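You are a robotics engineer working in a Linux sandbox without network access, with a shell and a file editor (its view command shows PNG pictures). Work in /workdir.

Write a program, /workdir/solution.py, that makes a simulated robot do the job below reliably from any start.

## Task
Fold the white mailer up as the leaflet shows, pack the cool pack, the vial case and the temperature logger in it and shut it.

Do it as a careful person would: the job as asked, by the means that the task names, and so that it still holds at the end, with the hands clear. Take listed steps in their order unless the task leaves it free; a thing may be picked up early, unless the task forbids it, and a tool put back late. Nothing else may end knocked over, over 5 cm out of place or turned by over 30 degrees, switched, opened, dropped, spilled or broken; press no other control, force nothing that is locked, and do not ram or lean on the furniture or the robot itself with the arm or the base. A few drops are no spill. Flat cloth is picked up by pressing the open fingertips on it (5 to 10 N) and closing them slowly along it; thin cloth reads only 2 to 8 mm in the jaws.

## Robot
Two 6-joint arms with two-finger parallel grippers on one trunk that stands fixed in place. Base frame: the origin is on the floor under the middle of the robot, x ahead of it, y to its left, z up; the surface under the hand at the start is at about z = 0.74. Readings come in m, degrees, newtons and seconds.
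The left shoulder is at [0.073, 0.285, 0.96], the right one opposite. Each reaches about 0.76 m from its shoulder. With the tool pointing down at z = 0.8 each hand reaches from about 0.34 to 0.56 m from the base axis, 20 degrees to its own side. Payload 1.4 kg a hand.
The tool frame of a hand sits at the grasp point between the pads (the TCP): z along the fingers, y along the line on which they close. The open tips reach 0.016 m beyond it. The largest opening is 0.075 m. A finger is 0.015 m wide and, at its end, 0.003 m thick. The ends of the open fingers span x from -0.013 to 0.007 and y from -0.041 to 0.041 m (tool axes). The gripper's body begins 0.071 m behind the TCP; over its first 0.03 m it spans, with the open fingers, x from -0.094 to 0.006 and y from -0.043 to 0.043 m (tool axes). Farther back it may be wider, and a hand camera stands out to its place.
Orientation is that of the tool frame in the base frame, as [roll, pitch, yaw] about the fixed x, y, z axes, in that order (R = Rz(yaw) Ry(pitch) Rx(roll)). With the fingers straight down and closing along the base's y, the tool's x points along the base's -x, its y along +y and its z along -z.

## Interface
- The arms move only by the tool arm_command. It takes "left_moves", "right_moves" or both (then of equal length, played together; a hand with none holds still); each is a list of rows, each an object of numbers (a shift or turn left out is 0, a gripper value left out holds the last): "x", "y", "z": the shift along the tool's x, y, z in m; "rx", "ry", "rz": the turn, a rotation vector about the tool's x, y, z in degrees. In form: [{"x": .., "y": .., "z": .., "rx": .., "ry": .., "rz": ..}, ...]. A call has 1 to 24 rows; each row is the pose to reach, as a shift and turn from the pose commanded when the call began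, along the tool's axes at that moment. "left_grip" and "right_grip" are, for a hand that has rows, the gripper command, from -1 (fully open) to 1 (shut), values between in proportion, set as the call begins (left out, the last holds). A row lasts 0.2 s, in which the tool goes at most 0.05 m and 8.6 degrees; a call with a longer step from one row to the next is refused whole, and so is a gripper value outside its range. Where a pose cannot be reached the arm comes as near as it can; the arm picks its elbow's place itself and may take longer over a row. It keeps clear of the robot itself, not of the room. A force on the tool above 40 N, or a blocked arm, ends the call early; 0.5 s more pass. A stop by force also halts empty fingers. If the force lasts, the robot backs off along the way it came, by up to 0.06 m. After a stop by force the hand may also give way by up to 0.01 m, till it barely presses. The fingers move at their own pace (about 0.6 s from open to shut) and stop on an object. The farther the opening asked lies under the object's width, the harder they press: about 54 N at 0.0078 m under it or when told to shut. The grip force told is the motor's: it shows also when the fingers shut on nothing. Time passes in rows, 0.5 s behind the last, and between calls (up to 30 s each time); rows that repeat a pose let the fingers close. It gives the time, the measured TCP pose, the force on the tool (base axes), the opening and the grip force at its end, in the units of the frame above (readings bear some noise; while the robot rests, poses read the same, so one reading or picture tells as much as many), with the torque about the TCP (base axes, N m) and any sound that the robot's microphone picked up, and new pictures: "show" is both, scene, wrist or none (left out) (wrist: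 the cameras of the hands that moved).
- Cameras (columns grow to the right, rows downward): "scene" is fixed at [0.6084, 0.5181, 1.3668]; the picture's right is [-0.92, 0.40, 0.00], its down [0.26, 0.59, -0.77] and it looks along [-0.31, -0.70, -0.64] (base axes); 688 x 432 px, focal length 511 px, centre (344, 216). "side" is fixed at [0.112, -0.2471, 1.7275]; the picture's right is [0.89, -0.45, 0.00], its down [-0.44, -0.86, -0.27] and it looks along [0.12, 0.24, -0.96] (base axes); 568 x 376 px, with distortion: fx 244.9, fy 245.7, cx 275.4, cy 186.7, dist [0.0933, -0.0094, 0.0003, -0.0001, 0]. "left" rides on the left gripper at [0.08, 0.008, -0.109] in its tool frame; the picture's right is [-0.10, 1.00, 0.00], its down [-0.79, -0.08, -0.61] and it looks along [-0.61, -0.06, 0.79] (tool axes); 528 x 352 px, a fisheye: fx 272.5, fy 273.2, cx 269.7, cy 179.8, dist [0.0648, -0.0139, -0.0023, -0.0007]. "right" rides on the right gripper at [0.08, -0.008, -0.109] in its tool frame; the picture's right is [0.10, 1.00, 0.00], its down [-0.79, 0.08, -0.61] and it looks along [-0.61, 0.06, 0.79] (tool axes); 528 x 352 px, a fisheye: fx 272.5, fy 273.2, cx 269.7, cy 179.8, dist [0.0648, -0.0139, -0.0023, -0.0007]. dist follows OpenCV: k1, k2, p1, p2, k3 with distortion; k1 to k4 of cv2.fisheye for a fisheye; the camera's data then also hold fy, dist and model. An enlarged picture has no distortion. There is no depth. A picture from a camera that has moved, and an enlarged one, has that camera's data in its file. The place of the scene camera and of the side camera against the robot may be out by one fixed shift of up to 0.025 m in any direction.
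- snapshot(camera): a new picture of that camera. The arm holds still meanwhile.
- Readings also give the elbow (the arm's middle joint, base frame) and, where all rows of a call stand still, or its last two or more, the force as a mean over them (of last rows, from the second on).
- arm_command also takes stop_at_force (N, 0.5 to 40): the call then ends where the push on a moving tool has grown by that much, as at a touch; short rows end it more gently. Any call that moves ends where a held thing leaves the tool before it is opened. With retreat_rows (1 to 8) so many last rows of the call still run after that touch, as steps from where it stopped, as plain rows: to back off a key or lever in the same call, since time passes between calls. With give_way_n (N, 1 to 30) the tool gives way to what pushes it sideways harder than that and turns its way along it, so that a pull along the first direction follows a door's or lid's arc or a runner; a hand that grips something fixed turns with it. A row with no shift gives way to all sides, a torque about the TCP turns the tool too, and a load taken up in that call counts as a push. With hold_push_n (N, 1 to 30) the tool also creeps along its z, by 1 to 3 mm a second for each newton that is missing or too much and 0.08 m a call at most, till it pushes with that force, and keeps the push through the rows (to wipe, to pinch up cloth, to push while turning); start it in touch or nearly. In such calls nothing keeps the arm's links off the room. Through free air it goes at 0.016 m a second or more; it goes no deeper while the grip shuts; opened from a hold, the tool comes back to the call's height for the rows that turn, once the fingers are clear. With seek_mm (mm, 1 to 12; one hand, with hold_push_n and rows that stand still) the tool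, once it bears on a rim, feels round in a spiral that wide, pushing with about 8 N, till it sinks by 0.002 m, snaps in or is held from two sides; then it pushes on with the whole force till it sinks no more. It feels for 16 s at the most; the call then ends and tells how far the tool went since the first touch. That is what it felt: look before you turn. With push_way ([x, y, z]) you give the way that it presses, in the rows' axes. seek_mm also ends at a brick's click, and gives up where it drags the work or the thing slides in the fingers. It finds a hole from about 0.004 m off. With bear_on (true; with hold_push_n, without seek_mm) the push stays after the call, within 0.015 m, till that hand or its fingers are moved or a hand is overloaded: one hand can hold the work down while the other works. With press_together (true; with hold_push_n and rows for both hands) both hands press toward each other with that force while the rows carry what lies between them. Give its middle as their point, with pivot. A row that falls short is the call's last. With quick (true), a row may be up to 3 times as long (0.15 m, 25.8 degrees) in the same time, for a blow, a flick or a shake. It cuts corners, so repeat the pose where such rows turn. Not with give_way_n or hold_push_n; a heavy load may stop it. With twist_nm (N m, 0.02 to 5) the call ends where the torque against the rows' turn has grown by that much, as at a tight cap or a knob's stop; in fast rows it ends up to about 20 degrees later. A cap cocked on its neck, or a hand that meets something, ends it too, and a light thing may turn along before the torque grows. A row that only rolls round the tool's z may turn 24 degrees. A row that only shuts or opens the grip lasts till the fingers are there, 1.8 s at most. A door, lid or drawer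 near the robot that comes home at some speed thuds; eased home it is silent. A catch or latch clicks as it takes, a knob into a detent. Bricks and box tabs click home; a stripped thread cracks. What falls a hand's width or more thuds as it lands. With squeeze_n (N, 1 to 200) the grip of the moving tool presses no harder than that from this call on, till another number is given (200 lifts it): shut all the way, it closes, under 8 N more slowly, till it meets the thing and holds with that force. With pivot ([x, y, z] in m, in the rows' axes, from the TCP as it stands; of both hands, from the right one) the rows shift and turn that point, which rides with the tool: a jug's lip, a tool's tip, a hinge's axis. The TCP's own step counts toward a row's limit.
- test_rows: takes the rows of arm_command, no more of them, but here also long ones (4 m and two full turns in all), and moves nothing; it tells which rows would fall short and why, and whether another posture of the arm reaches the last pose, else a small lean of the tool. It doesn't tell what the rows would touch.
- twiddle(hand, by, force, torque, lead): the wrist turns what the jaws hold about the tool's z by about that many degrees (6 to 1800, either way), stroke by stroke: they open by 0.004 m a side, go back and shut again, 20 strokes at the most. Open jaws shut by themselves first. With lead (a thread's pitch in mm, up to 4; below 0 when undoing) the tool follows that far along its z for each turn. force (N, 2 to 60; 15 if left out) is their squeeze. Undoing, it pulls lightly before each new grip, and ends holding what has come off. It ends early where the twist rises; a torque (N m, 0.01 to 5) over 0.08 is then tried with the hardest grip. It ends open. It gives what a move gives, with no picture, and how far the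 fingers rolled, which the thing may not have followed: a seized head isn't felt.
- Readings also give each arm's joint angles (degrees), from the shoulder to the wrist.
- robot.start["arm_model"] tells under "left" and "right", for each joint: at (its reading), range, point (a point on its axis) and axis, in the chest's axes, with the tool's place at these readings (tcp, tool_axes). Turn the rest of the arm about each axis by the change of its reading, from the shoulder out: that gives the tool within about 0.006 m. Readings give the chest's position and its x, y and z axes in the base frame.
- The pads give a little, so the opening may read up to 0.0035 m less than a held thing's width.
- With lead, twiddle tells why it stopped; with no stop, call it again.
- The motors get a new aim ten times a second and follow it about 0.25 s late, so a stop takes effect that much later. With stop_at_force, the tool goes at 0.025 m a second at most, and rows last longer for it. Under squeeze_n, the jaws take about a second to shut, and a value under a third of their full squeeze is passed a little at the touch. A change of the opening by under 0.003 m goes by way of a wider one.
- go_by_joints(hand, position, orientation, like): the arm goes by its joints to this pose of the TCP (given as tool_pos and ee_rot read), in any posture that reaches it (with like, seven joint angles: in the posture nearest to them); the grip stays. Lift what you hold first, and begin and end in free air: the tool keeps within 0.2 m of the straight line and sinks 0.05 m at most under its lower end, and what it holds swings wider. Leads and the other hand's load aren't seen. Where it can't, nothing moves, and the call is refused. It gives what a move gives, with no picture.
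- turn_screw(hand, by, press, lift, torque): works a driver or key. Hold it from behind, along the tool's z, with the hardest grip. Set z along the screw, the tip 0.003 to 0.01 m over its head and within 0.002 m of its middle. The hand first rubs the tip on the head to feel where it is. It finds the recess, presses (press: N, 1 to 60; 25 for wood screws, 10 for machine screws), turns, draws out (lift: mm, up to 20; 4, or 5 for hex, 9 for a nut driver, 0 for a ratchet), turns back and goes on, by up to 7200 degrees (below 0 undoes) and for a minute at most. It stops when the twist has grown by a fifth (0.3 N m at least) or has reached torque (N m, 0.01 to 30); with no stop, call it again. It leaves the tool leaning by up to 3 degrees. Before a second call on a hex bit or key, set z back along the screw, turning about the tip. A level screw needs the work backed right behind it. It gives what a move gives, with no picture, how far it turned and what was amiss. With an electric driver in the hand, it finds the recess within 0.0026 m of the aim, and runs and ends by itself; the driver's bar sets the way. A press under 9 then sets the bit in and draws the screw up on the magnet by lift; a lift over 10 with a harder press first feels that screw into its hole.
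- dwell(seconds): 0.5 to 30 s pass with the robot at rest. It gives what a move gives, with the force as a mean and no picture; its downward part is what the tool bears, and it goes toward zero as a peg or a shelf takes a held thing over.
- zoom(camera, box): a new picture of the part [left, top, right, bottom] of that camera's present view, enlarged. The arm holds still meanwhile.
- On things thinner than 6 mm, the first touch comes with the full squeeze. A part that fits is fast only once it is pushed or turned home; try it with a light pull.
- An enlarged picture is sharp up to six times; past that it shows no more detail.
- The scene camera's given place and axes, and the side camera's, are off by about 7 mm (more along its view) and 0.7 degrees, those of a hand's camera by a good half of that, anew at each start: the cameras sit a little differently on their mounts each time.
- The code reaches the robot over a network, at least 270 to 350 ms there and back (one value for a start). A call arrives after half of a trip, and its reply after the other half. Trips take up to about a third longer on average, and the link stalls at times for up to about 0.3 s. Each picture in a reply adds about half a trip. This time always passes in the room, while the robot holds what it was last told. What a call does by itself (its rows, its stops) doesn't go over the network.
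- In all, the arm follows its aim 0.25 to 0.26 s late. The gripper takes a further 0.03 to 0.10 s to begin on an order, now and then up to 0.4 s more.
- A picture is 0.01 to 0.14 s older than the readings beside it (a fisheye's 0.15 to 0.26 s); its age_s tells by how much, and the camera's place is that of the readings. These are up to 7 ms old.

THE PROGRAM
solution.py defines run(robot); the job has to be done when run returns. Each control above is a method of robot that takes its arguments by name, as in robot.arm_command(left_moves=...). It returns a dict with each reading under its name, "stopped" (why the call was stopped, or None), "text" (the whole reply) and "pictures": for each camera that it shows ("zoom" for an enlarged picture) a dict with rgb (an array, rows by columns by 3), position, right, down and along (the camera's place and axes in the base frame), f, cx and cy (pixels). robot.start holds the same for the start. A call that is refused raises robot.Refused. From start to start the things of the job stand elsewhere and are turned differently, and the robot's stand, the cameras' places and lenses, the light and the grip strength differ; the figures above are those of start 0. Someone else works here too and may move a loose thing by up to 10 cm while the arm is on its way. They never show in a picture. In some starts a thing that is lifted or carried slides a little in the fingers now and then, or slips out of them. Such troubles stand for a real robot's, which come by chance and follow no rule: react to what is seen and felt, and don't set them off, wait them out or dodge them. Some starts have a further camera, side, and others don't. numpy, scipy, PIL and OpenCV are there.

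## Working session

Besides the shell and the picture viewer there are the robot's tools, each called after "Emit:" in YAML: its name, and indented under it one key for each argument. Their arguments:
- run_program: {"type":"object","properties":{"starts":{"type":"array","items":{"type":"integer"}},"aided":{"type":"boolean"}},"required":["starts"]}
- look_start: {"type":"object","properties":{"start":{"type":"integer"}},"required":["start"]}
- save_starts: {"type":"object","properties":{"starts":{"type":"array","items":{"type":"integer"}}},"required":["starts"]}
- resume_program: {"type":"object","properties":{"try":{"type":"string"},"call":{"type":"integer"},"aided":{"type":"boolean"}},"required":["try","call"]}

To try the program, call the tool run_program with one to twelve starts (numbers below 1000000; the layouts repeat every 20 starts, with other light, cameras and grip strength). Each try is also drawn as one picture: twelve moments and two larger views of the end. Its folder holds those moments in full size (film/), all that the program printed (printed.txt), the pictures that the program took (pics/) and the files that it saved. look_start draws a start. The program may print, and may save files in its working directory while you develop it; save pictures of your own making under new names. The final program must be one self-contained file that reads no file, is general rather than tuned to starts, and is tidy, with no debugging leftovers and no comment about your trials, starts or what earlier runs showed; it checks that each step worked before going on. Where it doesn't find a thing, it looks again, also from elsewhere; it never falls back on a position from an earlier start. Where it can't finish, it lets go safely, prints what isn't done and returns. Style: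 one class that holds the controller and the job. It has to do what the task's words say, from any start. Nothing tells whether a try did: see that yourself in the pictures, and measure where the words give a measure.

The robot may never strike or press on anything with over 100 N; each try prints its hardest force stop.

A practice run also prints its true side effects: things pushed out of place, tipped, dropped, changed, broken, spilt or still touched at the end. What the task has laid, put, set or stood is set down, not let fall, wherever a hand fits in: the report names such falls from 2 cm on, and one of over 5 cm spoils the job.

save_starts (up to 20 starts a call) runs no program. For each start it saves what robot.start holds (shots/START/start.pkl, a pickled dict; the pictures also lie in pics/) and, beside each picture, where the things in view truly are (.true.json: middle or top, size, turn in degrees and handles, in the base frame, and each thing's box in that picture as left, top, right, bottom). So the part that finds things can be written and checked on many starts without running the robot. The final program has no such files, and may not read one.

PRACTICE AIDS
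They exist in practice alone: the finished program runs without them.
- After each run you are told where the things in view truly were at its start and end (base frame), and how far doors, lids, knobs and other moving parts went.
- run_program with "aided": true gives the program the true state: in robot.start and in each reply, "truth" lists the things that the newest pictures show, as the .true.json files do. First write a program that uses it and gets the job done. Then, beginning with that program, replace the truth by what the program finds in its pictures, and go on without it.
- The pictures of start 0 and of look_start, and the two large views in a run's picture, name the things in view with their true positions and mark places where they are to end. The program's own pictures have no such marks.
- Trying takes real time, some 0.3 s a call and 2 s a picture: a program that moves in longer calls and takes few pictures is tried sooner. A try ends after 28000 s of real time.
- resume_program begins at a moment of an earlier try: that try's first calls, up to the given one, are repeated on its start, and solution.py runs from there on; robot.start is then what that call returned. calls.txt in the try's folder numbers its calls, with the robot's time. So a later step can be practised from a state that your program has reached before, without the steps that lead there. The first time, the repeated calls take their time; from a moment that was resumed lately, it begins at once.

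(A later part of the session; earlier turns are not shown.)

```bash
cd /workdir; ls; wc -l src/*.py main.py; cat build.sh; cat solution.py; cat devwrap.py
```

```text
__pycache__
body.py
build.sh
cal9.pkl
calib.py
cam.py
check.py
dev.py
devwrap.py
ed.py
exp1.py
exp2.py
exp3.py
fake.py
gapinfo.py
geo.py
items.json
job.py
kin.py
kpfit.py
last.sh
look.py
mail.py
main.py
model.py
pics
poses.json
q1.py
q2.py
q3.py
q4.py
q5.py
q6.py
q7.py
q8.py
q9.py
rect.py
runs
s1.py
s2.py
s3.py
s4.py
s5.py
s6.py
s7.py
s8.py
shots
solution.py
src
start0
t1.py
t2.py
t3.py
t4.py
t5.py
t6.py
t7.py
t8.py
t9.py
top.py
top2.py
v
x9.pkl
   298 src/a_base.py
    62 src/b_course.py
   323 src/b_vision.py
   316 src/c_control.py
   224 src/d_items.py
   324 src/e_folds.py
    82 src/f_job.py
     4 src/z_run.py
  1633 main.py
  3266 total
#!/bin/bash
cat /workdir/src/[a-z]_*.py > /workdir/main.py
import sys; sys.path.insert(0,'/workdir')
from devwrap import *
def run(robot):
    d=Dev(robot)
    def job():
        for step in (d.prepare,d.lift_lid,d.pry_walls,d.raise_walls,d.turn_ears,d.lock_sides,d.pack_all,d.turn_flaps,d.shut):
            step(); d.mark(step.__name__); d.save()
    d.guarded(job)
# logging subclass of the real program (development only)
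import sys, pickle, json, os, time, traceback, inspect
sys.path.insert(0,'/workdir')
import numpy as np, cv2
import main
from main import *
np.set_printoptions(precision=1,suppress=True,linewidth=200)
SH={'front wall':'front','back wall':'back','lid':'lid','tuck flap':'tuck'}
for s_ in HANDS:
    for n,k in (('front ear','front ear'),('back ear','back ear'),('outer wall','wall'),('wall top','top'),('inner wall','inner'),('lid wing','wing')): SH[s_+' '+n]=s_+' '+k
AB={'front':'F','back':'B','lid':'lid','tuck':'tuck'}
for s_ in HANDS:
    for n,k in (('front ear','fe'),('back ear','be'),('wall','o'),('top','t'),('inner','i'),('wing','w')): AB[s_+' '+n]=s_[0].upper()+k
PV={'front wall':(-51.5,0),'back wall':(51.5,0),'left outer wall':(0,93.4),'right outer wall':(0,-93.4)}
def read_truth(r):
    ang={}; items={}; P=[];Q=[]; yaw=None; extra=None
    for t in r.get('truth') or []:
        n=t['name']
        if 'now' in t and n[13:] in SH: ang[SH[n[13:]]]=t['now']
        if n=='white mailer': P.append((0,0));Q.append(t['centre'][:2]); yaw=np.radians(t['yaw']+90); extra=(round(t['centre'][2]*1000-741),t.get('tilt'))
        if n[13:] in PV and 'pivot' in t: P.append(PV[n[13:]]);Q.append(t['pivot'][:2])
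        if n in ITEMS: items[n]=np.r_[np.array(t['centre'][:2])*1000,t['yaw']+90,t['centre'][2]*1000-740,t.get('tilt',0)]
    place=None
    if len(P)>1 or yaw is not None:
        P=np.array(P,float);Q=np.array(Q)*1000; p=P-P.mean(0); q=Q-Q.mean(0)
        if len(P)>2 or yaw is None: yaw=np.arctan2((p[:,0]*q[:,1]-p[:,1]*q[:,0]).sum(),(p*q).sum())
        place=np.r_[Q.mean(0)-turn(UP,yaw)[:2,:2]@P.mean(0),np.degrees(yaw)]
    return place,ang,items,extra
class Counter:
    def __init__(s,robot,d): s.r=robot; s.d=d; s.start=robot.start; s.Refused=robot.Refused
    def __getattr__(s,name):
        f=getattr(s.r,name)
        def g(**a):
            r=f(**a); s.d.n+=1; s.d.seen(r); return r
        return g
def fmt(ang,thr=0.6): return ' '.join(f'{AB[k]}={v:.0f}' for k,v in ang.items() if abs(v)>thr)
class Dev(Packer):
    def __init__(s,robot,state=None):
        s.n=0; s.out=open('log.txt','w'); s.tplace=None; s.tang={}; s.titems={}; s.textra=None; s.fresh={}; s.gauge=np.eye(4); s.shown={}
        s.data=[]; s.shots=[]; s.t0=time.time(); s.ims=[]; s.states={}
        if state:
            s.robot=Counter(robot,s); s.reply=robot.start
            s.__dict__.update(pickle.load(open(f'/workdir/runs/{state[0]}/state.pkl','rb'))[state[1]]); s.seen(robot.start)
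        else: s.seen(robot.start); super().__init__(Counter(robot,s))
    def log(s,*a): print(*a,file=s.out,flush=True)
    def mark(s,name=''):
        skip=('robot','reply','out','data','shots','ims','states','t0','views')
        s.states[s.n]=pickle.loads(pickle.dumps({k:v for k,v in s.__dict__.items() if k not in skip}))
        pickle.dump(s.states,open('state.pkl','wb')); s.log(f'== {s.n} {name} t={s.reply.get("t")} real={time.time()-s.t0:.0f}')
    def seen(s,r):
        p,a,i,e=read_truth(r); s.fresh=a
        if p is not None: s.tplace=p
        s.tang.update(a); s.titems.update(i); s.textra=e
    def true_place(s,p=None):
        M=s.gauge@on_table(s.tplace if p is None else p); return np.r_[M[:2,3],np.degrees(np.arctan2(M[1,0],M[0,0]))]
    def caller(s):
        names=[f.function+':'+str(f.lineno) for f in inspect.stack(0)[2:8] if f.function not in('play','move','settle','take_views','<listcomp>','<lambda>')]
        return names[0] if names else ''
    def send(s,rows,options):
        super().send(rows,options); r=s.reply; o=[]
        for h in rows[0]:
            a=s.arms[h]; e=apply(s.measured(h),a.way.point)-apply(a.way.pose,a.way.point); m=np.array([1,SIDE[h],1])
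            o.append(f'{h[0]} {s.tip(h)} e{(e@s.box[:3,:3])*m}'+(f' F{(a.way.force@s.box[:3,:3])*m}' if a.way.force.any() else '')+(f' w{s.opening(h):.0f}' if s.opening(h)>0.5 else '')+(f' g{r[h+"_gripper_force"]:.0f}' if r[h+'_gripper_force']>2 and s.opening(h)>0.5 else ''))
            s.data.append((s.n,h,a.sent,read_joints(r,h),a.way.force,r[h+'_wrist_force'],rows[-2][h][2] if len(rows)>1 else None))
        ch={k:v for k,v in s.fresh.items() if abs(v-s.shown.get(k,0))>1}; s.shown.update(ch)
        d=''
        if s.tplace is not None and s.place.any():
            dp=s.true_place()-s.place
            if np.abs(dp).max()>1.5: d=f'dp{dp}'
            if s.textra and (abs(s.textra[0])>2): d+=f' z{s.textra}'
        extra=[k+': '+str(v) for k,v in r.items() if not (k in('t','text','stopped','truth','pictures') or k.startswith(('left_','right_','chest')) or 'allow a turn' in k or 'stops so far' in k)]
        s.log(s.n,s.caller(),*o,'|',fmt(ch,-1),d,*extra)
    def view(s,hand):
        v=super().view(hand); p=s.reply['pictures'][hand]
        s.shots.append(dict(n=s.n,hand=hand,picture=p,joints=v.joints,camera=v.camera,tplace=s.tplace,gauge=s.gauge,tang=dict(s.tang),fresh=dict(s.fresh),titems=dict(s.titems),place=np.array(s.place),angles=dict(s.angles),who=s.caller()))
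        return v
    def sight_blank(s,view,place):
        r=super().sight_blank(view,place)
        if r is None: s.log('  no sight',view.hand)
        return r
    def calibrate(s,views):
        t=time.time(); s.log('coarse',s.place,'true',s.tplace); super().calibrate(views)
        for h,a in s.arms.items():
            x=a.errors; E=[]
            for seen in s.blank_sightings[-1][1]:
                if seen.hand==h:
                    A=s.box@seen.camera@np.linalg.inv(camera_mount(a)); B=tool_pose(a,seen.joints); E.append(np.r_[B[:3,3]-A[:3,3],apart(A,B)[1]])
            s.log(' ',h,np.degrees(x[:6]),x[6:9],np.degrees(x[9:12]),x[12:15],np.degrees(x[15:18]),round(x[18],2),'rms',np.sqrt(np.mean(np.square(E),0)),'tips',np.nanstd(s.fingertips[h],0).ravel())
        s.log('place',s.place,'true',s.tplace,f'{time.time()-t:.1f}s')
        if s.tplace is not None: s.gauge=s.box@np.linalg.inv(on_table(s.tplace))
    def sight_near(s,view,name):
        r=super().sight_near(view,name); s.log_items([name]); return r
    def find_items(s,views,names):
        super().find_items(views,names); s.log_items(names)
    def fit_state(s,views,expected):
        t=time.time(); f=super().fit_state(views,expected)
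        def show(n):
            a=f.angles[n]; t=s.tang.get(n,0)
            return f"{AB[n]}={a:.0f}"+(f"/{t:.0f}{'' if n in s.fresh else '?'}" if abs(a-t)>2.5 else '')
        s.log('  look',f.place,'err',f.place-s.true_place() if s.tplace is not None else '',f'sh {f.share:.2f} {time.time()-t:.0f}s',*[show(n) for n in HINGES if max(abs(f.angles[n]),abs(s.tang.get(n,0)))>2.5],*(['amiss',[AB.get(n,n) for n in f.amiss]] if f.amiss else []))
        s.shots[-1].update(expected=expected,fit=f)
        return f
    def look(s,*a,**k):
        r=super().look(*a,**k); s.mark('look'); return r
    def clear_hands(s):
        s.log('  clear_hands',sys.exc_info()[1]); super().clear_hands()
    def log_items(s,names):
        for n in names:
            t=s.true_place(s.titems[n][:3]) if n in s.titems else None; e=None
            if t is not None and n in s.items: e=s.items[n]-t; e[2]=(e[2]+90)%180-90
            s.log('  item',n,s.items.get(n),'err',e)
    def map_table(s,views):
        super().map_table(views); s.log('near',s.near,'far',s.far,'left',s.left); cv2.imwrite('room.png',np.clip(s.room[::-1,::-1]*3+(s.room[::-1,::-1]>0)*60,0,255).astype(np.uint8))
    def save(s):
        pickle.dump(s.data,open('data.pkl','wb')); pickle.dump(s.shots,open('shots.pkl','wb')); s.mark('end')
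    def guarded(s,f):
        try: f()
        except Exception: s.log(traceback.format_exc())
        s.save()
```

```bash
cd /workdir; cat src/a_base.py src/b_course.py
```

```text
"""Folds a flat mailer box, packs three things in it and shuts it.

Lengths are in mm, forces in N, angles in degrees (joint angles in radians). The mailer's frame has its
origin in the middle of the base, with u toward the lid, v to the left and w up.

Both arms are calibrated against the flat blank with their own cameras. A model of the hinged card is
fitted to new pictures before and after each step. Pushes come from the softness of the joints: the
command is laid beyond the contact by as much as gives the wanted force.
"""
import itertools
from collections import namedtuple
from types import SimpleNamespace

import cv2
import numpy as np
from scipy.optimize import least_squares
from scipy.spatial.transform import Rotation

HANDS = ("left", "right")
SIDE = {"left": 1, "right": -1}
OTHER = {"left": "right", "right": "left"}
WALLS = ("back", "front")
U, V, UP = np.eye(3)
TABLE = 740.0  # the calibration puts the table top at this height
OPEN = 75.0
FINGERTIP = np.array([-1, 0, 16.0])  # the middle of the shut fingers' end, in tool axes

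JOINTS = [0, 1, 3, 4, 5, 6]  # the third reading is no joint
STIFFNESS = np.array([80, 80, 80, 10, 10, 10]) * 1000.0  # N mm per radian
FLEX = np.array([0.03, 0.03, 0.03, 0.13, 0.13, 0.13])  # share of a joint's give that its reading misses
DROOP = np.array([0, 12, 12, 85, 60, 0]) * 1e-6  # unread bend under the hand's weight, per mm of lever
# Spread of an arm's errors: joint zeros, shift and turn of its base, shift and turn of its camera, droop.
ARM_SPREAD = np.r_[[0.01] * 3, [0.04] * 3, [3] * 3, [0.006] * 3, 3, 3, 6, [0.007] * 3, 0.3]

Way = namedtuple("Way", "pose force point")  # tool pose, push, and the tool's point that pushes
Panel = namedtuple("Panel", "parent hinge outward outline")


# ---------------------------------------------------------------- geometry

def cos(angle):
    return np.cos(np.radians(angle))


def sin(angle):
    return np.sin(np.radians(angle))


def ray(angle):
    return np.array([cos(angle), sin(angle)])


def unit(vector):
    return np.asarray(vector, float) / np.linalg.norm(vector)


def turn(axis, radians):
    k = np.array([[0, -axis[2], axis[1]], [axis[2], 0, -axis[0]], [-axis[1], axis[0], 0]])
    return np.eye(3) + np.sin(radians) * k + (1 - np.cos(radians)) * k @ k


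def rotvec(rotation):
    return Rotation.from_matrix(rotation).as_rotvec()


def pose(position, rotation=np.eye(3)):
    result = np.eye(4)
    result[:3, :3], result[:3, 3] = rotation, position
    return result


def small_pose(six):
    return pose(six[:3], Rotation.from_rotvec(six[3:]).as_matrix())


def on_table(place):
    """The pose of a thing at (x, y, yaw)."""
    return pose((place[0], place[1], TABLE), turn(UP, np.radians(place[2])))


def apply(frame, points):
    return np.asarray(points, float) @ frame[:3, :3].T + frame[:3, 3]


def unapply(frame, points):
    return (np.asarray(points, float) - frame[:3, 3]) @ frame[:3, :3]


def axes(z, x):
    """The orientation with this z axis and with its x axis as near to x as can be."""
    z = unit(z)
    x = unit(x - z * (z @ x))
    return np.stack([x, np.cross(z, x), z], 1)


def tilt(front=0.0, out=0.0):
    """The direction of fingers whose hand leans toward the robot and to its own side."""
    return np.array([np.tan(np.radians(front)), -np.tan(np.radians(out)), -1.0])


def apart(a, b):
    """Distance and angle between two poses."""
    return np.linalg.norm(a[:3, 3] - b[:3, 3]), np.degrees(np.linalg.norm(rotvec(a[:3, :3].T @ b[:3, :3])))


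def between(a, b, share):
    rotation = Rotation.from_rotvec(share * rotvec(a.pose[:3, :3].T @ b.pose[:3, :3])).as_matrix()
    position, force, point = (p + (q - p) * share for p, q in
                              ((a.pose[:3, 3], b.pose[:3, 3]), (a.force, b.force), (a.point, b.point)))
    return Way(pose(position, a.pose[:3, :3] @ rotation), force, point)


def grid(*ranges):
    return np.stack(np.meshgrid(*ranges, indexing="ij"), -1).reshape(-1, len(ranges))


# ---------------------------------------------------------------- arms

def make_arm(start, hand):
    model = start["arm_model"][hand]
    chest = 1000 * np.array([0, 0, start["chest position"][2]])
    arm = SimpleNamespace(
        zero=np.radians(model["at"])[JOINTS], limits=np.radians(model["range"])[JOINTS],
        points=1000 * np.array(model["point"])[JOINTS] + chest, axes=[unit(model["axis"][j]) for j in JOINTS],
        tool=pose(1000 * np.array(model["tcp"]) + chest, axes(model["tool_axes"][2], model["tool_axes"][0])),
        errors=np.zeros(len(ARM_SPREAD)), width=OPEN)
    arm.sent = arm.joints = read_joints(start, hand)
    picture = start["pictures"][hand]
    camera = pose(1000 * np.array(picture["position"]), axes(picture["along"], picture["right"]))
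    arm.mount = np.linalg.inv(chain(arm, arm.joints)[0]) @ camera
    arm.way = Way(tool_pose(arm, arm.joints), np.zeros(3), np.zeros(3))
    return arm


def read_joints(reply, hand):
    return np.radians(reply[hand + "_joint angles"])[JOINTS]


def chain(arm, joints):
    """The tool pose by the robot's own model, and a point and the direction of each joint axis."""
    frame, points, directions = np.eye(4), [], []
    for point, axis, angle in zip(arm.points, arm.axes, joints - arm.zero):
        points.append(apply(frame, point))
        directions.append(frame[:3, :3] @ axis)
        rotation = turn(axis, angle)
        frame = frame @ pose(point - rotation @ point, rotation)
    return frame @ arm.tool, np.array(points), np.array(directions)


def levers(arm, joints, point):
    """How a point of the tool moves for each joint, per radian."""
    tool, points, directions = chain(arm, joints)
    return np.cross(directions, apply(tool, point) - points)


def unread(arm, joints):
    """What the joints are truly turned by beyond their readings."""
    return arm.errors[:6] - (1 + arm.errors[18]) * DROOP * levers(arm, joints, (-40, 0, -110))[:, 2]


def tool_pose(arm, joints):
    return small_pose(arm.errors[6:12]) @ chain(arm, joints + unread(arm, joints))[0]


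def camera_mount(arm):
    return arm.mount @ small_pose(arm.errors[12:18])


def solve_joints(arm, goal, seed):
    """The readings at which the tool truly has this pose, and by how much they miss it."""
    goal = np.linalg.inv(small_pose(arm.errors[6:12])) @ goal
    joints = seed + unread(arm, seed)
    for _ in range(25):
        tool, points, directions = chain(arm, joints)
        miss = np.r_[goal[:3, 3] - tool[:3, 3], 200 * rotvec(goal[:3, :3] @ tool[:3, :3].T)]
        if np.linalg.norm(miss) < 0.02:
            break
        jacobian = np.vstack([np.cross(directions, tool[:3, 3] - points).T, 200 * directions.T])
        step = np.linalg.solve(jacobian.T @ jacobian + 10 * np.eye(6), jacobian.T @ miss)
        joints = joints + step * min(1, 0.3 / np.abs(step).max())
        joints[2] = max(joints[2], 0.5)  # keeps the elbow bent
    return joints - unread(arm, joints - arm.errors[:6]), np.linalg.norm(miss)


def spare_turn(arm, joints):
    """How far the joints are from the nearest of their limits."""
    return np.degrees(min((joints - arm.limits[:, 0]).min(), (arm.limits[:, 1] - joints).min()))


def finger_points():
    """Points on the shut fingers, in tool axes from their tip."""
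    points = []
    for back in np.arange(0, 70, 2.0):
        thick = np.interp(back, [0, 28, 68], [3, 7, 24])
        for x in np.linspace(np.interp(back, [0, 50, 60, 70], [-7, -52, -69, -94]), 6, 12):
            points += [(x, thick, -back), (x, -thick, -back)]
    return np.array(points)


FINGERS = finger_points()
# Balls round the hand in tool axes: the rail's corners, the camera and the wrist.
HAND_BALLS = np.array([(x, y, z, 0) for x in (-95, 6) for y in (-43, 43) for z in (-54, -84)]
                      + [(89, 0, -121, 24), (-44, 0, -115, 32), (-44, 0, -170, 32)], float)
PLATFORM = np.array([(-140, -430, 800), (150, 430, 855)])  # the corners of the plate that carries the arms


# ---------------------------------------------------------------- the mailer's shape

def mailer_panels():
    """The panels of the flat blank; each hangs on its parent by a crease through `hinge`."""
    def mirrored(half):
        return np.vstack([half, (np.array(half) * [1, -1])[::-1]])

    notch = [(-110, 0) + 10.5 * ray(a) for a in (15, 45, 70, 90)]
    corner = [(241, 56) + 22 * ray(a) for a in (90, 67.5, 45, 22.5, 0)]
    ear = np.array([(108.5, 90), (107, 113), (93, 138), (59, 138), (55, 134.5), (55, 90)])
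    wing = [(113.5, 82.3), (114.5, 90), (119, 100), (127, 110), (138, 120), (155.5, 132.5), (186.5, 132.5),
            (204, 82.3)]
    panels = {
        "base": Panel(None, None, None, mirrored([(-51.5, 93.4), (51.5, 93.4)])),
        "front": Panel("base", -51.5 * U, -U, mirrored(notch + [(-110, 91), (-51.5, 91)])),
        "back": Panel("base", 51.5 * U, U, mirrored([(51.5, 91), (110.4, 91)])),
        "lid": Panel("back", 110.4 * U, U, mirrored([(110.4, 82.3), (210, 82.3)])),
        "tuck": Panel("lid", 210 * U, U, mirrored([(210, 78)] + corner))}
    for hand, side in SIDE.items():
        for name, parent, hinge, outline in (
                ("front ear", "front", 90, ear * [-1, 1]),
                ("back ear", "back", 90, ear),
                ("wing", "lid", 82.3, wing),
                ("wall", "base", 93.4, [(-52.7, 93.4), (-52.7, 152.4), (52.7, 152.4), (52.7, 93.4)]),
                ("top", hand + " wall", 152.4, [(-48.3, 152.4), (-48.3, 159), (48.3, 159), (48.3, 152.4)]),
                ("inner", hand + " top", 159, [(-48, 159), (-45.7, 216.5), (-10, 216.5), (-8, 219.5), (8, 219.5),
                                               (10, 216.5), (45.7, 216.5), (48, 159)])):
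            panels[f"{hand} {name}"] = Panel(parent, hinge * side * V, side * V, np.array(outline) * [1, side])
    return panels


PANELS = mailer_panels()
HINGES = list(PANELS)[1:]


def panel_raster():
    raster = np.zeros((600, 600), np.uint8)
    for number, panel in enumerate(PANELS.values()):
        cv2.fillPoly(raster, [np.round(16 * (panel.outline + 300)).astype(np.int32)], number + 1, shift=4)
    return raster.astype(int) - 1


RASTER = panel_raster()


def panel_at(flat):
    """The number of the panel at these points of the flat blank, or -1."""
    cell = np.clip(np.round(flat[..., :2] + 300), 0, 599).astype(int)
    return RASTER[cell[..., 1], cell[..., 0]]


def rim_samples():
    """Points along all edges of the panels: panel, place, outward normal and whether the card is cut there."""
    numbers, points, normals = [], [], []
    for number, panel in enumerate(PANELS.values()):
        ends = list(zip(panel.outline, np.roll(panel.outline, -1, 0)))
        sense = np.sign(sum(a[0] * b[1] - a[1] * b[0] for a, b in ends))
        for a, b in ends:
            length, along = np.linalg.norm(b - a), unit(b - a)
            for s in np.linspace(3, length - 3, max(2, int(length / 5))) if length > 8 else ():
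                numbers.append(number)
                points.append([*(a + s * along), 1.5])
                normals.append([sense * along[1], -sense * along[0], 0])
    points, normals = np.array(points), np.array(normals)
    return SimpleNamespace(panel=np.array(numbers), point=points, normal=normals,
                           cut=panel_at(points + 1.8 * normals) < 0)


RIM = rim_samples()


def panel_frames(angles):
    """For each panel, what takes its points from the flat blank to the folded mailer."""
    frames = {"base": np.eye(4)}
    for name in HINGES:
        parent, hinge, outward, _ = PANELS[name]
        rotation, hinge = turn((outward[1], -outward[0], 0), np.radians(angles[name])), hinge + 1.5 * UP
        frames[name] = frames[parent] @ pose(hinge - rotation @ hinge, rotation)
    return np.array(list(frames.values()))


def folded(frames, numbers, flat):
    return np.einsum("nij,nj->ni", frames[numbers, :3, :3], flat) + frames[numbers, :3, 3]


def first_hit(frames, eye, points):
    """The share of the way from the eye to each point at which the card is met (inf where it isn't)."""
    start = (eye - frames[:, None, :3, 3]) @ frames[:, :3, :3]
    step = (points - eye) @ frames[:, :3, :3]
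    share = (1.5 - start[..., 2]) / (step[..., 2] + 1e-9)
    met = panel_at(start[..., :2] + share[..., None] * step[..., :2]) == np.arange(len(frames))[:, None]
    return np.where(met & (share > 0), share, np.inf).min(0)


# ---------------------------------------------------------------- the courses of the folds

# A flap is pushed round a point of its crease, from `flat` through `raised`, by fingers whose x axis is near x.
# They touch it within its length and under its top, begin with `force` and end within `slack` of the goal. They
# follow a slip along the flap beyond `slip`. A row of the course gives for an angle the fingertips' distance from
# the crease, the hand's lean (as for tilt), the hardest push, a push toward the crease, and the next stride.
Fold = namedtuple("Fold", "crease flat raised x length top force slack slip course")
FRONT_WALL = Fold(np.array([-51.5, 28, 1.5]), -U, UP, V, 59, 99, 4.5, 2, 4,
                  [(20, 57, 30, 18, 8, 1.5, 20), (45, 57, 32, 18, 8, 0, 20), (80, 47, 33, 18, 8, 0, 20),
                   (130, 47, 33, 18, 8, 0, 20), (140, 47, 33, 18, 28, 0, 20)])
BACK_WALL = Fold(np.array([51.5, 50, 1.5]), U, UP, -U, 211, 6, 2, 1.5, 99,
                 [(40, 105, 16, 58, 3, 0.7, 20), (90, 85, 0, 58, 3.5, 0, 18), (105, 70, 0, 58, 5, 0, 15),
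                  (130, 52, 3, 26, 8, -0.5, 10), (140, 50, 5, 20, 28, -1.5, 9)])
BACK_EAR_START = Fold(np.array([51.5, 90, 18]), V, -U, 0.1 * V - U, 48, 48, 1.2, 5, 99,
                      [(30, 37, 0, 54, 4, 0, 35), (100, 37, 18, 54, 4, 0, 35)])
BACK_EAR = Fold(np.array([51.5, 90, 22]), V, -U, V, 48, 48, 1, 3, 99,
                [(35, 37, 22, 45, 3, 0, 35), (100, 37, 30, 33, 3, 0, 35)])
FRONT_EAR = Fold(np.array([-51.5, 90, 16]), V, U, V, 48, 48, 1.2, 3, 99,
                 [(0, 38, 18, 32, 4, 0, 35), (50, 38, 16, 39, 4, 0, 35), (120, 38, 0, 40, 3, 0, 35)])
WING = Fold(np.array([53.4, 82.3, 108.5]), V, -U, -UP, 50, 999, 2.8, 8, 99, [(0, 39, 0, 68, 5, 0, 22)])
PRY_PUSH = 22.0
EAR_ANGLE = 72
WALL_TOP = np.array([93.4, 60.5])  # v and w of an upright side wall's upper crease
SLOTS = {"vial case": (-10, 0), "cool pack": (38, 7), "temperature logger": (-50, -7)}  # v, and the hand's roll
# Shutting the lid: its angle from flat, the tuck flap's angle, the front finger's distance from the flap's crease,
# the hand's lean and the jaws' width. Narrowed, the jaws also bear on the lid's back.
SHUTTING = ((86, 58, 34, 12, 50), (95, 68, 34, 7, 50), (108, 76, 34, 3, 50), (120, 84, 34, 0, 50),
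            (130, 90, 34, 0, 45.5), (137, 99, 32, 5, 45.5), (143, 107, 30, 10, 41), (149, 111, 29, 15, 41),
            (156, 109, 27, 19, 41), (163, 105, 25, 22, 41))


def course(fold, angle):
    angles, *columns = np.transpose(fold.course)
    return [np.interp(angle, angles, column) for column in columns]


def heading(fold, angle):
    return fold.flat * cos(angle) + fold.raised * sin(angle)


def lid_point(lid, back, distance=99.6):
    """The u and w of a point on the lid, by the lid's and the back wall's angles from flat."""
    return (51.5, 1.5) + 59 * ray(back) + distance * ray(lid)


def tuck_push(lid, tuck, radius, back, lean=None):
    """Where the front finger bears on the tuck flap, and the push that holds both creases at these angles.

    With the hand's lean given, the rear finger bears on the lid as well.
    """
    hinge, edge = lid_point(lid, back, 0), lid_point(lid, back)
    outside = ray(lid + tuck - 90)
    spot = edge + radius * ray(lid + tuck) + 1.5 * outside
    moments = np.clip([3.3 * (tuck - 51), 12 * (lid - 88)], 0, [160, 170])  # N mm
    if lean is None:
        return spot, np.linalg.solve([(spot - pivot)[::-1] * (-1, 1) for pivot in (edge, hinge)], moments)
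    front = moments[0] / radius
    width = (1.5 - (spot - hinge) @ ray(lid - 90)) / (ray(lean) @ ray(lid - 90))
    rear = (moments[1] - front * (radius + 99.6 * cos(tuck))) / ((spot + width * ray(lean) - hinge) @ ray(lid))
    return spot, -front * outside - max(rear, 0) * ray(lid - 90)
```

```bash
cd /workdir; cat src/b_vision.py
```

```text
# ---------------------------------------------------------------- pictures

def make_view(picture, hand, joints, camera):
    """A hand camera's picture with its lens, its pose and the maps that the fits work on."""
    rgb = cv2.GaussianBlur(picture["rgb"].astype(np.float32), (0, 0), 0.7) + 2
    smooth = cv2.GaussianBlur(rgb, (0, 0), 1.0)
    bottom = smooth[int(0.72 * len(rgb)):].reshape(-1, 3)
    fingers = bottom[bottom[:, 1] < np.percentile(bottom[:, 1], 40)].mean(0)  # they are grey
    dark = smooth.max(2) < 0.42 * np.percentile(rgb[..., 1], 90)
    dark = cv2.dilate(cv2.morphologyEx(dark.astype(np.uint8), cv2.MORPH_OPEN, np.ones((7, 7))), np.ones((5, 5)))
    hsv = cv2.cvtColor(np.clip(smooth * fingers.mean() / fingers, 0, 255).astype(np.uint8), cv2.COLOR_RGB2HSV)
    green = np.log(smooth[..., 1] / smooth[..., 0] * fingers[0] / fingers[1])
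    card = (dark == 0) * np.clip((0.065 - green) / 0.03, -1, 1)  # card 1, table -1
    dark[:int(0.35 * len(rgb))] = 0  # the fingers don't reach up there
    usable = (dark == 0) & (hsv[..., 1] < 100)
    usable[:3] = usable[-3:] = usable[:, :3] = usable[:, -3:] = False
    return SimpleNamespace(
        hand=hand, joints=joints, camera=camera, rgb=rgb, hsv=hsv, lens=np.r_[picture["dist"][::-1], 1],
        focal=np.array([picture["f"], picture["fy"]]), centre=np.array([picture["cx"], picture["cy"]]),
        red=rgb[..., 0].copy(), usable=usable.astype(np.float32), card=(usable * card).astype(np.float32))


def project(view, points, camera=None):
    seen = unapply(view.camera if camera is None else camera, points)
    radius = np.hypot(seen[..., 0], seen[..., 1]) + 1e-9
    angle = np.minimum(np.arctan2(radius, seen[..., 2]), 1.35)
    return seen[..., :2] * (angle * np.polyval(view.lens, angle ** 2) / radius)[..., None] * view.focal + view.centre


def sight_lines(view, pixels):
    """The directions of pixels in the camera's axes."""
    flat = (np.asarray(pixels, float) - view.centre) / view.focal
    radius = angle = np.linalg.norm(flat, axis=-1, keepdims=True) + 1e-9
    for _ in range(12):
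        angle = radius / np.polyval(view.lens, angle ** 2)
    return np.concatenate([flat / radius * np.sin(angle), np.cos(angle)], -1)


def on_level(view, pixels, height):
    """Where pixels lie on the level at this height over the table."""
    lines = sight_lines(view, pixels) @ view.camera[:3, :3].T
    eye = view.camera[:3, 3]
    return eye + lines * (TABLE + height - eye[2]) / np.minimum(lines[..., 2:], -1e-3)


def sample(image, pixels):
    rows = pixels.astype(np.float32).reshape(-1, pixels.shape[-2], 2)
    return cv2.remap(image, rows, None, cv2.INTER_LINEAR).reshape(pixels.shape[:-1])


def fingertip_points():
    """The corners of the open fingers that the hand's camera sees as their tips."""
    return np.array([[5.5, side * (OPEN / 2 + 1.5), 15] for side in (-1, 1)])


def find_fingertip(view, guess):
    left, top = int(guess[0]) - 32, int(guess[1]) - 25
    patch = cv2.resize(view.rgb[top:top + 60, left:left + 64, 1], None, fx=4, fy=4, interpolation=cv2.INTER_CUBIC)
    level = (np.percentile(patch[-40:], 15) + np.percentile(patch[:60], 30)) / 2
    for _ in range(2):
        mask = cv2.morphologyEx((patch < level).astype(np.uint8), cv2.MORPH_OPEN,
                                cv2.getStructuringElement(cv2.MORPH_ELLIPSE, (9, 9)))
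        labels = cv2.connectedComponents(mask)[1]
        rows, columns = np.nonzero(labels == np.bincount(labels[-1], minlength=2)[1:].argmax() + 1)
        if not len(rows) or not 20 < rows.min() < 210:
            return np.full(2, np.nan)
        row, column = rows.min(), columns[rows < rows.min() + 10].mean()
        near = patch[:, max(0, int(column) - 5):int(column) + 5]
        behind, finger = np.median(near[row - 20:row - 8]), np.median(near[row + 10:row + 24])
        if behind < 1.6 * finger:
            return np.full(2, np.nan)
        level = (behind + finger) / 2
    return np.array([left + (column + 0.5) / 4 - 0.5, top + row / 4 - 0.5])


# ---------------------------------------------------------------- finding the mailer

def search_mailer(views, place, angles, reach, swing):
    """The place within reach and swing where the shape covers most card and is ringed by most table."""
    frames, probes = panel_frames(angles), []
    for view in views:
        eye = unapply(on_table(place), view.camera[:3, 3])
        inner, outer = (np.vstack([folded(frames, RIM.panel, RIM.point + d * RIM.normal)[k::3]
                                   for k, d in enumerate(depths)]) for depths in ((-4, -12, -25), (4, 10, 20)))
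        inner = inner[np.isfinite(first_hit(frames, eye, inner))]
        outer = outer[np.isinf(first_hit(frames, eye, outer))]
        inner, outer = (points[np.linspace(0, len(points) - 1, 150).astype(int)] for points in (inner, outer))
        probes.append(np.vstack([inner, outer]))

    def scores(places):
        total = 0
        for view, points in zip(views, probes):
            c, s = cos(places[:, 2:]), sin(places[:, 2:])
            world = np.stack([places[:, :1] + c * points[:, 0] - s * points[:, 1],
                              places[:, 1:2] + s * points[:, 0] + c * points[:, 1], 0 * c + points[:, 2] + TABLE], -1)
            total = total + sample(view.card, project(view, world)) @ np.repeat([1, -1], 150) / 300 / len(views)
        return total

    best = np.array([place], float)
    for step, twist in ((20, 9), (7, 3), (2.5, 1)):
        shifts = step * np.arange(-(reach // step), reach // step + 1)
        turns = twist * np.arange(-(swing // twist), swing // twist + 1)
        places = (best[:, None] + grid(shifts, shifts, turns)).reshape(-1, 3)
        score = np.concatenate([scores(part) for part in np.array_split(places, len(places) // 1000 + 1)])
        best, reach, swing = places[np.argsort(-score)[:3]], step, twist
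    return best[0], score.max()


def visible_rim(view, camera, place, frames):
    """Which rim samples show as an edge, and where they lie on the face that is turned to the camera."""
    eye = unapply(on_table(place), camera[:3, 3])
    facing = np.sign([unapply(frame, eye)[2] - 1.5 for frame in frames])
    flat = RIM.point + 1.5 * facing[RIM.panel, None] * UP
    hidden = first_hit(frames, eye, folded(frames, RIM.panel, flat)) < 0.992
    backed = np.isfinite(first_hit(frames, eye, folded(frames, RIM.panel, flat + 4 * RIM.normal)))
    return ~hidden & (RIM.cut | ~backed), flat


def rim_pixels(view, camera, place, frames, numbers, flat):
    return project(view, apply(on_table(place), folded(frames, numbers, flat)), camera)


def measure_rim(view, camera, place, frames, reach):
    """Looks across each visible rim sample for the drop in brightness at the card's edge."""
    shown, flat = visible_rim(view, camera, place, frames)
    here, beyond, along = (rim_pixels(view, camera, place, frames, RIM.panel, flat + step)
                           for step in (0, RIM.normal, np.cross(RIM.normal, UP)))
    normal = (along - here)[:, ::-1] * [1, -1]
    normal /= np.linalg.norm(normal, axis=1, keepdims=True) + 1e-9
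    normal *= np.sign(np.sum(normal * (beyond - here), 1))[:, None]
    steps = np.arange(-reach - 1, reach + 1.01, 0.5)
    across = here[:, None] + normal[:, None] * steps[:, None]
    profile = sample(view.red, across)
    drop = (profile[:, :-2] - profile[:, 2:]) / (profile.max(1, keepdims=True) + 1)
    peak = drop[:, 1:-1].argmax(1) + 1
    before, top, after = (drop[np.arange(len(peak)), peak + k] for k in (-1, 0, 1))
    offset = steps[peak + 1] + 0.5 * np.clip(0.5 * (before - after) / (before - 2 * top + after - 1e-9), -1, 1)
    shown &= sample(view.usable, across).min(1) > 0.5
    return SimpleNamespace(shown=shown, flat=flat, pixel=here + normal * offset[:, None], normal=normal, drop=top)


def fit_mailer(views, place, angles, place_spread, hinge_spread, camera_spread, reaches):
    """Fits the place, the hinges named in hinge_spread and each camera's pose to the card's edges."""
    free = list(hinge_spread)
    first = np.r_[place, [angles[name] for name in free], np.zeros(6 * len(views))]
    scale = np.r_[[place_spread] * 3, list(hinge_spread.values()), np.tile(np.repeat(camera_spread, 3), len(views))]

    def unpack(x):
        bent = {**angles, **dict(zip(free, x[3:]))}
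        cameras = [view.camera @ small_pose(six * np.repeat([1, np.pi / 180], 3))
                   for view, six in zip(views, x[3 + len(free):].reshape(-1, 6))]
        return bent, panel_frames(bent), cameras

    def misses(x):
        _, frames, cameras = unpack(x)
        return np.concatenate([
            np.sum((rim_pixels(view, camera, x[:3], frames, RIM.panel, rim.flat) - rim.pixel) * rim.normal, 1)
            for view, camera, rim in zip(views, cameras, rims)])

    x = first.copy()
    for reach in reaches:
        _, frames, cameras = unpack(x)
        rims = [measure_rim(view, camera, x[:3], frames, reach) for view, camera in zip(views, cameras)]
        shown = np.concatenate([rim.shown for rim in rims])
        trust = shown * np.concatenate([(rim.drop > 0.04) * np.where(RIM.cut, 1, 0.3) for rim in rims])
        miss = misses(x)
        jacobian = np.stack([(misses(x + 0.01 * step) - miss) / 0.01 for step in np.eye(len(x))], 1)
        step = np.zeros(len(x))
        for _ in range(5):
            weight = trust / (1 + ((miss + jacobian @ step) / (0.25 * reach)) ** 2) ** 2
            information = (jacobian.T * weight) @ jacobian + np.diag(scale ** -2.0)
            step = -np.linalg.solve(information, (jacobian.T * weight) @ miss + (x - first) / scale ** 2)
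        x += step
    met = (trust > 0) & (np.abs(miss + jacobian @ step) < 1)
    shown, met = (np.bincount(np.tile(RIM.panel, len(views)), mask, len(PANELS)) for mask in (shown, met))
    bent, _, cameras = unpack(x)
    return SimpleNamespace(place=x[:3], angles=bent, cameras=cameras, covariance=np.linalg.inv(information),
                           met=met.sum(), share=met.sum() / max(shown.sum(), 1),
                           amiss=[name for name, k, n in zip(PANELS, met, shown) if k < 0.45 * n - 2])


def edge_map(view):
    """For each pixel and each of twelve directions, how much speaks for an edge that runs that way."""
    logs = np.log(view.rgb)
    slopes = [np.stack([cv2.Sobel(channel, cv2.CV_32F, *order, scale=1 / 8) for order in ((1, 0), (0, 1))], -1)
              for channel in (logs[..., 0] / 0.035, (logs[..., 1] - logs[..., 0]) / 0.016)]
    maps = []
    for angle in range(0, 180, 15):
        line = np.zeros((7, 7), np.float32)
        columns, rows = np.round(3 + np.outer(ray(angle), np.linspace(-3, 3, 13))).astype(int)
        np.add.at(line, (rows, columns), 1 / 13)
        along, across = (np.hypot(*(cv2.filter2D(slope @ ray(a).astype(np.float32), -1, line) for slope in slopes))
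                         for a in (angle, angle + 90))
        strength = np.maximum(across - 2 * along, 0) ** 2
        maps.append((cv2.GaussianBlur(strength / (1 + strength), (0, 0), 0.7) - 0.2) * view.usable)
    return np.stack(maps, -1)


def add_evidence(view, place, near, far):
    """Adds the edge map, and sight lines that meet card (1) or don't (-1), to a view of the mailer."""
    pixels = grid(*(np.arange(4, size, 7) for size in view.red.shape[::-1]))
    eye, lines = view.camera[:3, 3], sight_lines(view, pixels) @ view.camera[:3, :3].T
    x, y, _ = on_level(view, pixels, 0).T
    labels = view.card[pixels[:, 1], pixels[:, 0]]
    labels = np.where((x > near + 10) & (x < far - 10) & (np.abs(y - place[1]) < 300), labels, np.minimum(labels, 0))
    close = np.linalg.norm(np.cross(lines, apply(on_table(place), (40, 0, 40)) - eye), axis=1) < 280
    kept = close & (np.abs(labels) > 0.3)
    view.edges, view.probes, view.labels = edge_map(view), eye + 100 * lines[kept], labels[kept]


def agreement(views, place, angles):
    """How well the mailer in this shape and place explains the edges and the card in the pictures."""
    frames, box, total = panel_frames(angles), on_table(place), 0
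    for view in views:
        shown, flat = visible_rim(view, view.camera, place, frames)
        here, along = (rim_pixels(view, view.camera, place, frames, RIM.panel[shown], (flat + step)[shown])
                       for step in (0, 5 * np.cross(RIM.normal, UP)))
        run = along - here
        directions = np.round(np.degrees(np.arctan2(run[:, 1], run[:, 0])) / 15).astype(int) % 12
        columns, rows = np.clip(np.round(here), 0, np.array(view.red.shape[::-1]) - 1).astype(int).T
        covered = np.isfinite(first_hit(frames, unapply(box, view.camera[:3, 3]), unapply(box, view.probes)))
        total += view.edges[rows, columns, directions] @ np.linalg.norm(run, axis=1) + 2 * covered @ view.labels
    return total


SCANS = {"back": (-3, 130, 1.6), "lid": (-36, 100, 2), "front": (-3, 130, 3), "tuck": (-20, 110, 4),
         "wall": (-3, 100, 2), "inner": (-4, 130, 3), "ear": (-60, 130, 4), "wing": (-30, 130, 4)}


def scan_hinges(views, place, angles, names):
    """Turns each of these hinges through its range, and leaves it where the pictures agree best."""
    for kind, span in SCANS.items():
        for name in (name for name in HINGES if name in names and name.endswith(kind)):
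            trials = [angles] + [{**angles, name: angle} for angle in np.arange(*span)]
            angles = max(trials, key=lambda trial: agreement(views, place, trial) + 8 * (trial is angles))
    return angles


def fit_shape(views, place, angles, changed):
    """The mailer's place and shape from a guess in which the changed hinges may be far out."""
    place, _ = search_mailer(views, place, angles, 120, 27)
    doubtful = set(changed)
    for _ in range(3):
        place = fit_mailer(views, place, angles, 10, {}, (1, 0.25), (6, 4, 3)).place
        before, angles = angles, scan_hinges(views, place, angles, doubtful)
        spread = {name: (4 if name in doubtful else 1.5) for name in HINGES}
        fit = fit_mailer(views, place, angles, 10, spread, (1, 0.25), (6, 4, 3, 2))
        place, angles = fit.place, fit.angles
        jumped = {name for name in HINGES if abs(angles[name] - before[name]) > 10}
        if not jumped and doubtful.issuperset(fit.amiss):
            break
        doubtful |= {*fit.amiss, *(PANELS[name].parent for name in fit.amiss)}
        if jumped:
            place, _ = search_mailer(views, place, angles, 40, 9)
    fit.score = agreement(views, place, angles)
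    return fit


# ---------------------------------------------------------------- finding the things to pack

ITEMS = {  # length, width and height; range of hue
    "cool pack": SimpleNamespace(size=np.array([72, 44, 17.0]), hue=(97, 114)),
    "vial case": SimpleNamespace(size=np.array([70, 36, 18.0]), hue=(18, 32)),
    "temperature logger": SimpleNamespace(size=np.array([58, 28, 16.0]), hue=(5, 16))}
PACKING_LEAN = 30  # keeps the hand clear of the upright lid
COMPASS = ray(np.arange(0, 360, 15.0))


def item_corners(size, place, lift=0.0):
    return apply(on_table(place), grid([-0.5, 0.5], [-0.5, 0.5], [0, 1]) * size + lift * UP)


def colour_patches(view, item):
    """The outlines of the patches that have an item's colour."""
    mask = cv2.inRange(view.hsv, (item.hue[0], 115, 35), (item.hue[1], 255, 255))
    mask = cv2.morphologyEx(mask, cv2.MORPH_CLOSE, np.ones((5, 5)))
    outlines = cv2.findContours(mask, cv2.RETR_EXTERNAL, cv2.CHAIN_APPROX_NONE)[0]
    return [outline[:, 0].astype(float) for outline in outlines if cv2.contourArea(cv2.convexHull(outline)) > 60]


def sight_item(view, item):
    """Fits the item's block to each patch of its colour that is wholly in view."""
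    sightings = []
    for outline in colour_patches(view, item):
        centre = on_level(view, outline.mean(0), item.size[2] / 2)
        distance = np.linalg.norm(centre - view.camera[:3, 3])
        edge = np.r_[outline.min(0), view.red.shape[::-1] - outline.max(0)].min()
        if distance > 800 or edge < 3:
            continue
        extent = (outline @ COMPASS).max(0) + 0.5

        def misses(place):
            return (project(view, item_corners(item.size, place)) @ COMPASS).max(0) - extent

        fit = min((least_squares(misses, [*centre[:2], yaw], max_nfev=20) for yaw in (0, 60, 120)),
                  key=lambda result: result.cost)
        miss = np.sqrt(np.mean(fit.fun ** 2)) * distance / view.focal[0]
        if miss < 4:
            sightings.append(SimpleNamespace(place=fit.x, miss=miss, distance=distance))
    return sightings


def make_grasp(name, yaw, lean=PACKING_LEAN, roll=0, skew=0):
    """The tool's pose against a thing that it holds by its sides, and the widths that go with it."""
    rotation = turn(UP, np.radians(yaw + skew)) @ axes(tilt(lean, roll), -U)
    length, width = ITEMS[name].size[[1, 0] if yaw % 180 else [0, 1]]
    opening = min(OPEN, width + 26 + abs(skew) / 2)
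    height = 3 + 6.5 * abs(sin(lean)) + width / 2 * abs(sin(roll))
    return SimpleNamespace(tool=pose(height * UP - rotation @ FINGERTIP, rotation), width=width, opening=opening, yaw=yaw)


def packing_grasps(name):
    return [make_grasp(name, yaw) for yaw in (0, 180)]


def any_grasps(name):
    """All grasps of a thing, the surest first."""
    yaws = (0, 180, 90, 270) if ITEMS[name].size[0] < OPEN - 12 else (0, 180)
    choices = itertools.product(yaws, (PACKING_LEAN, 15, 0, 42, -12), (0, -7, 7, -14, 14), (0, -12, 12, -24, 24))
    return [make_grasp(name, *choice) for choice in
            sorted(choices, key=lambda c: c[0] % 180 / 60 + abs(c[1] - PACKING_LEAN) / 60 + abs(c[2]) / 8 + abs(c[3]) / 12)]
```

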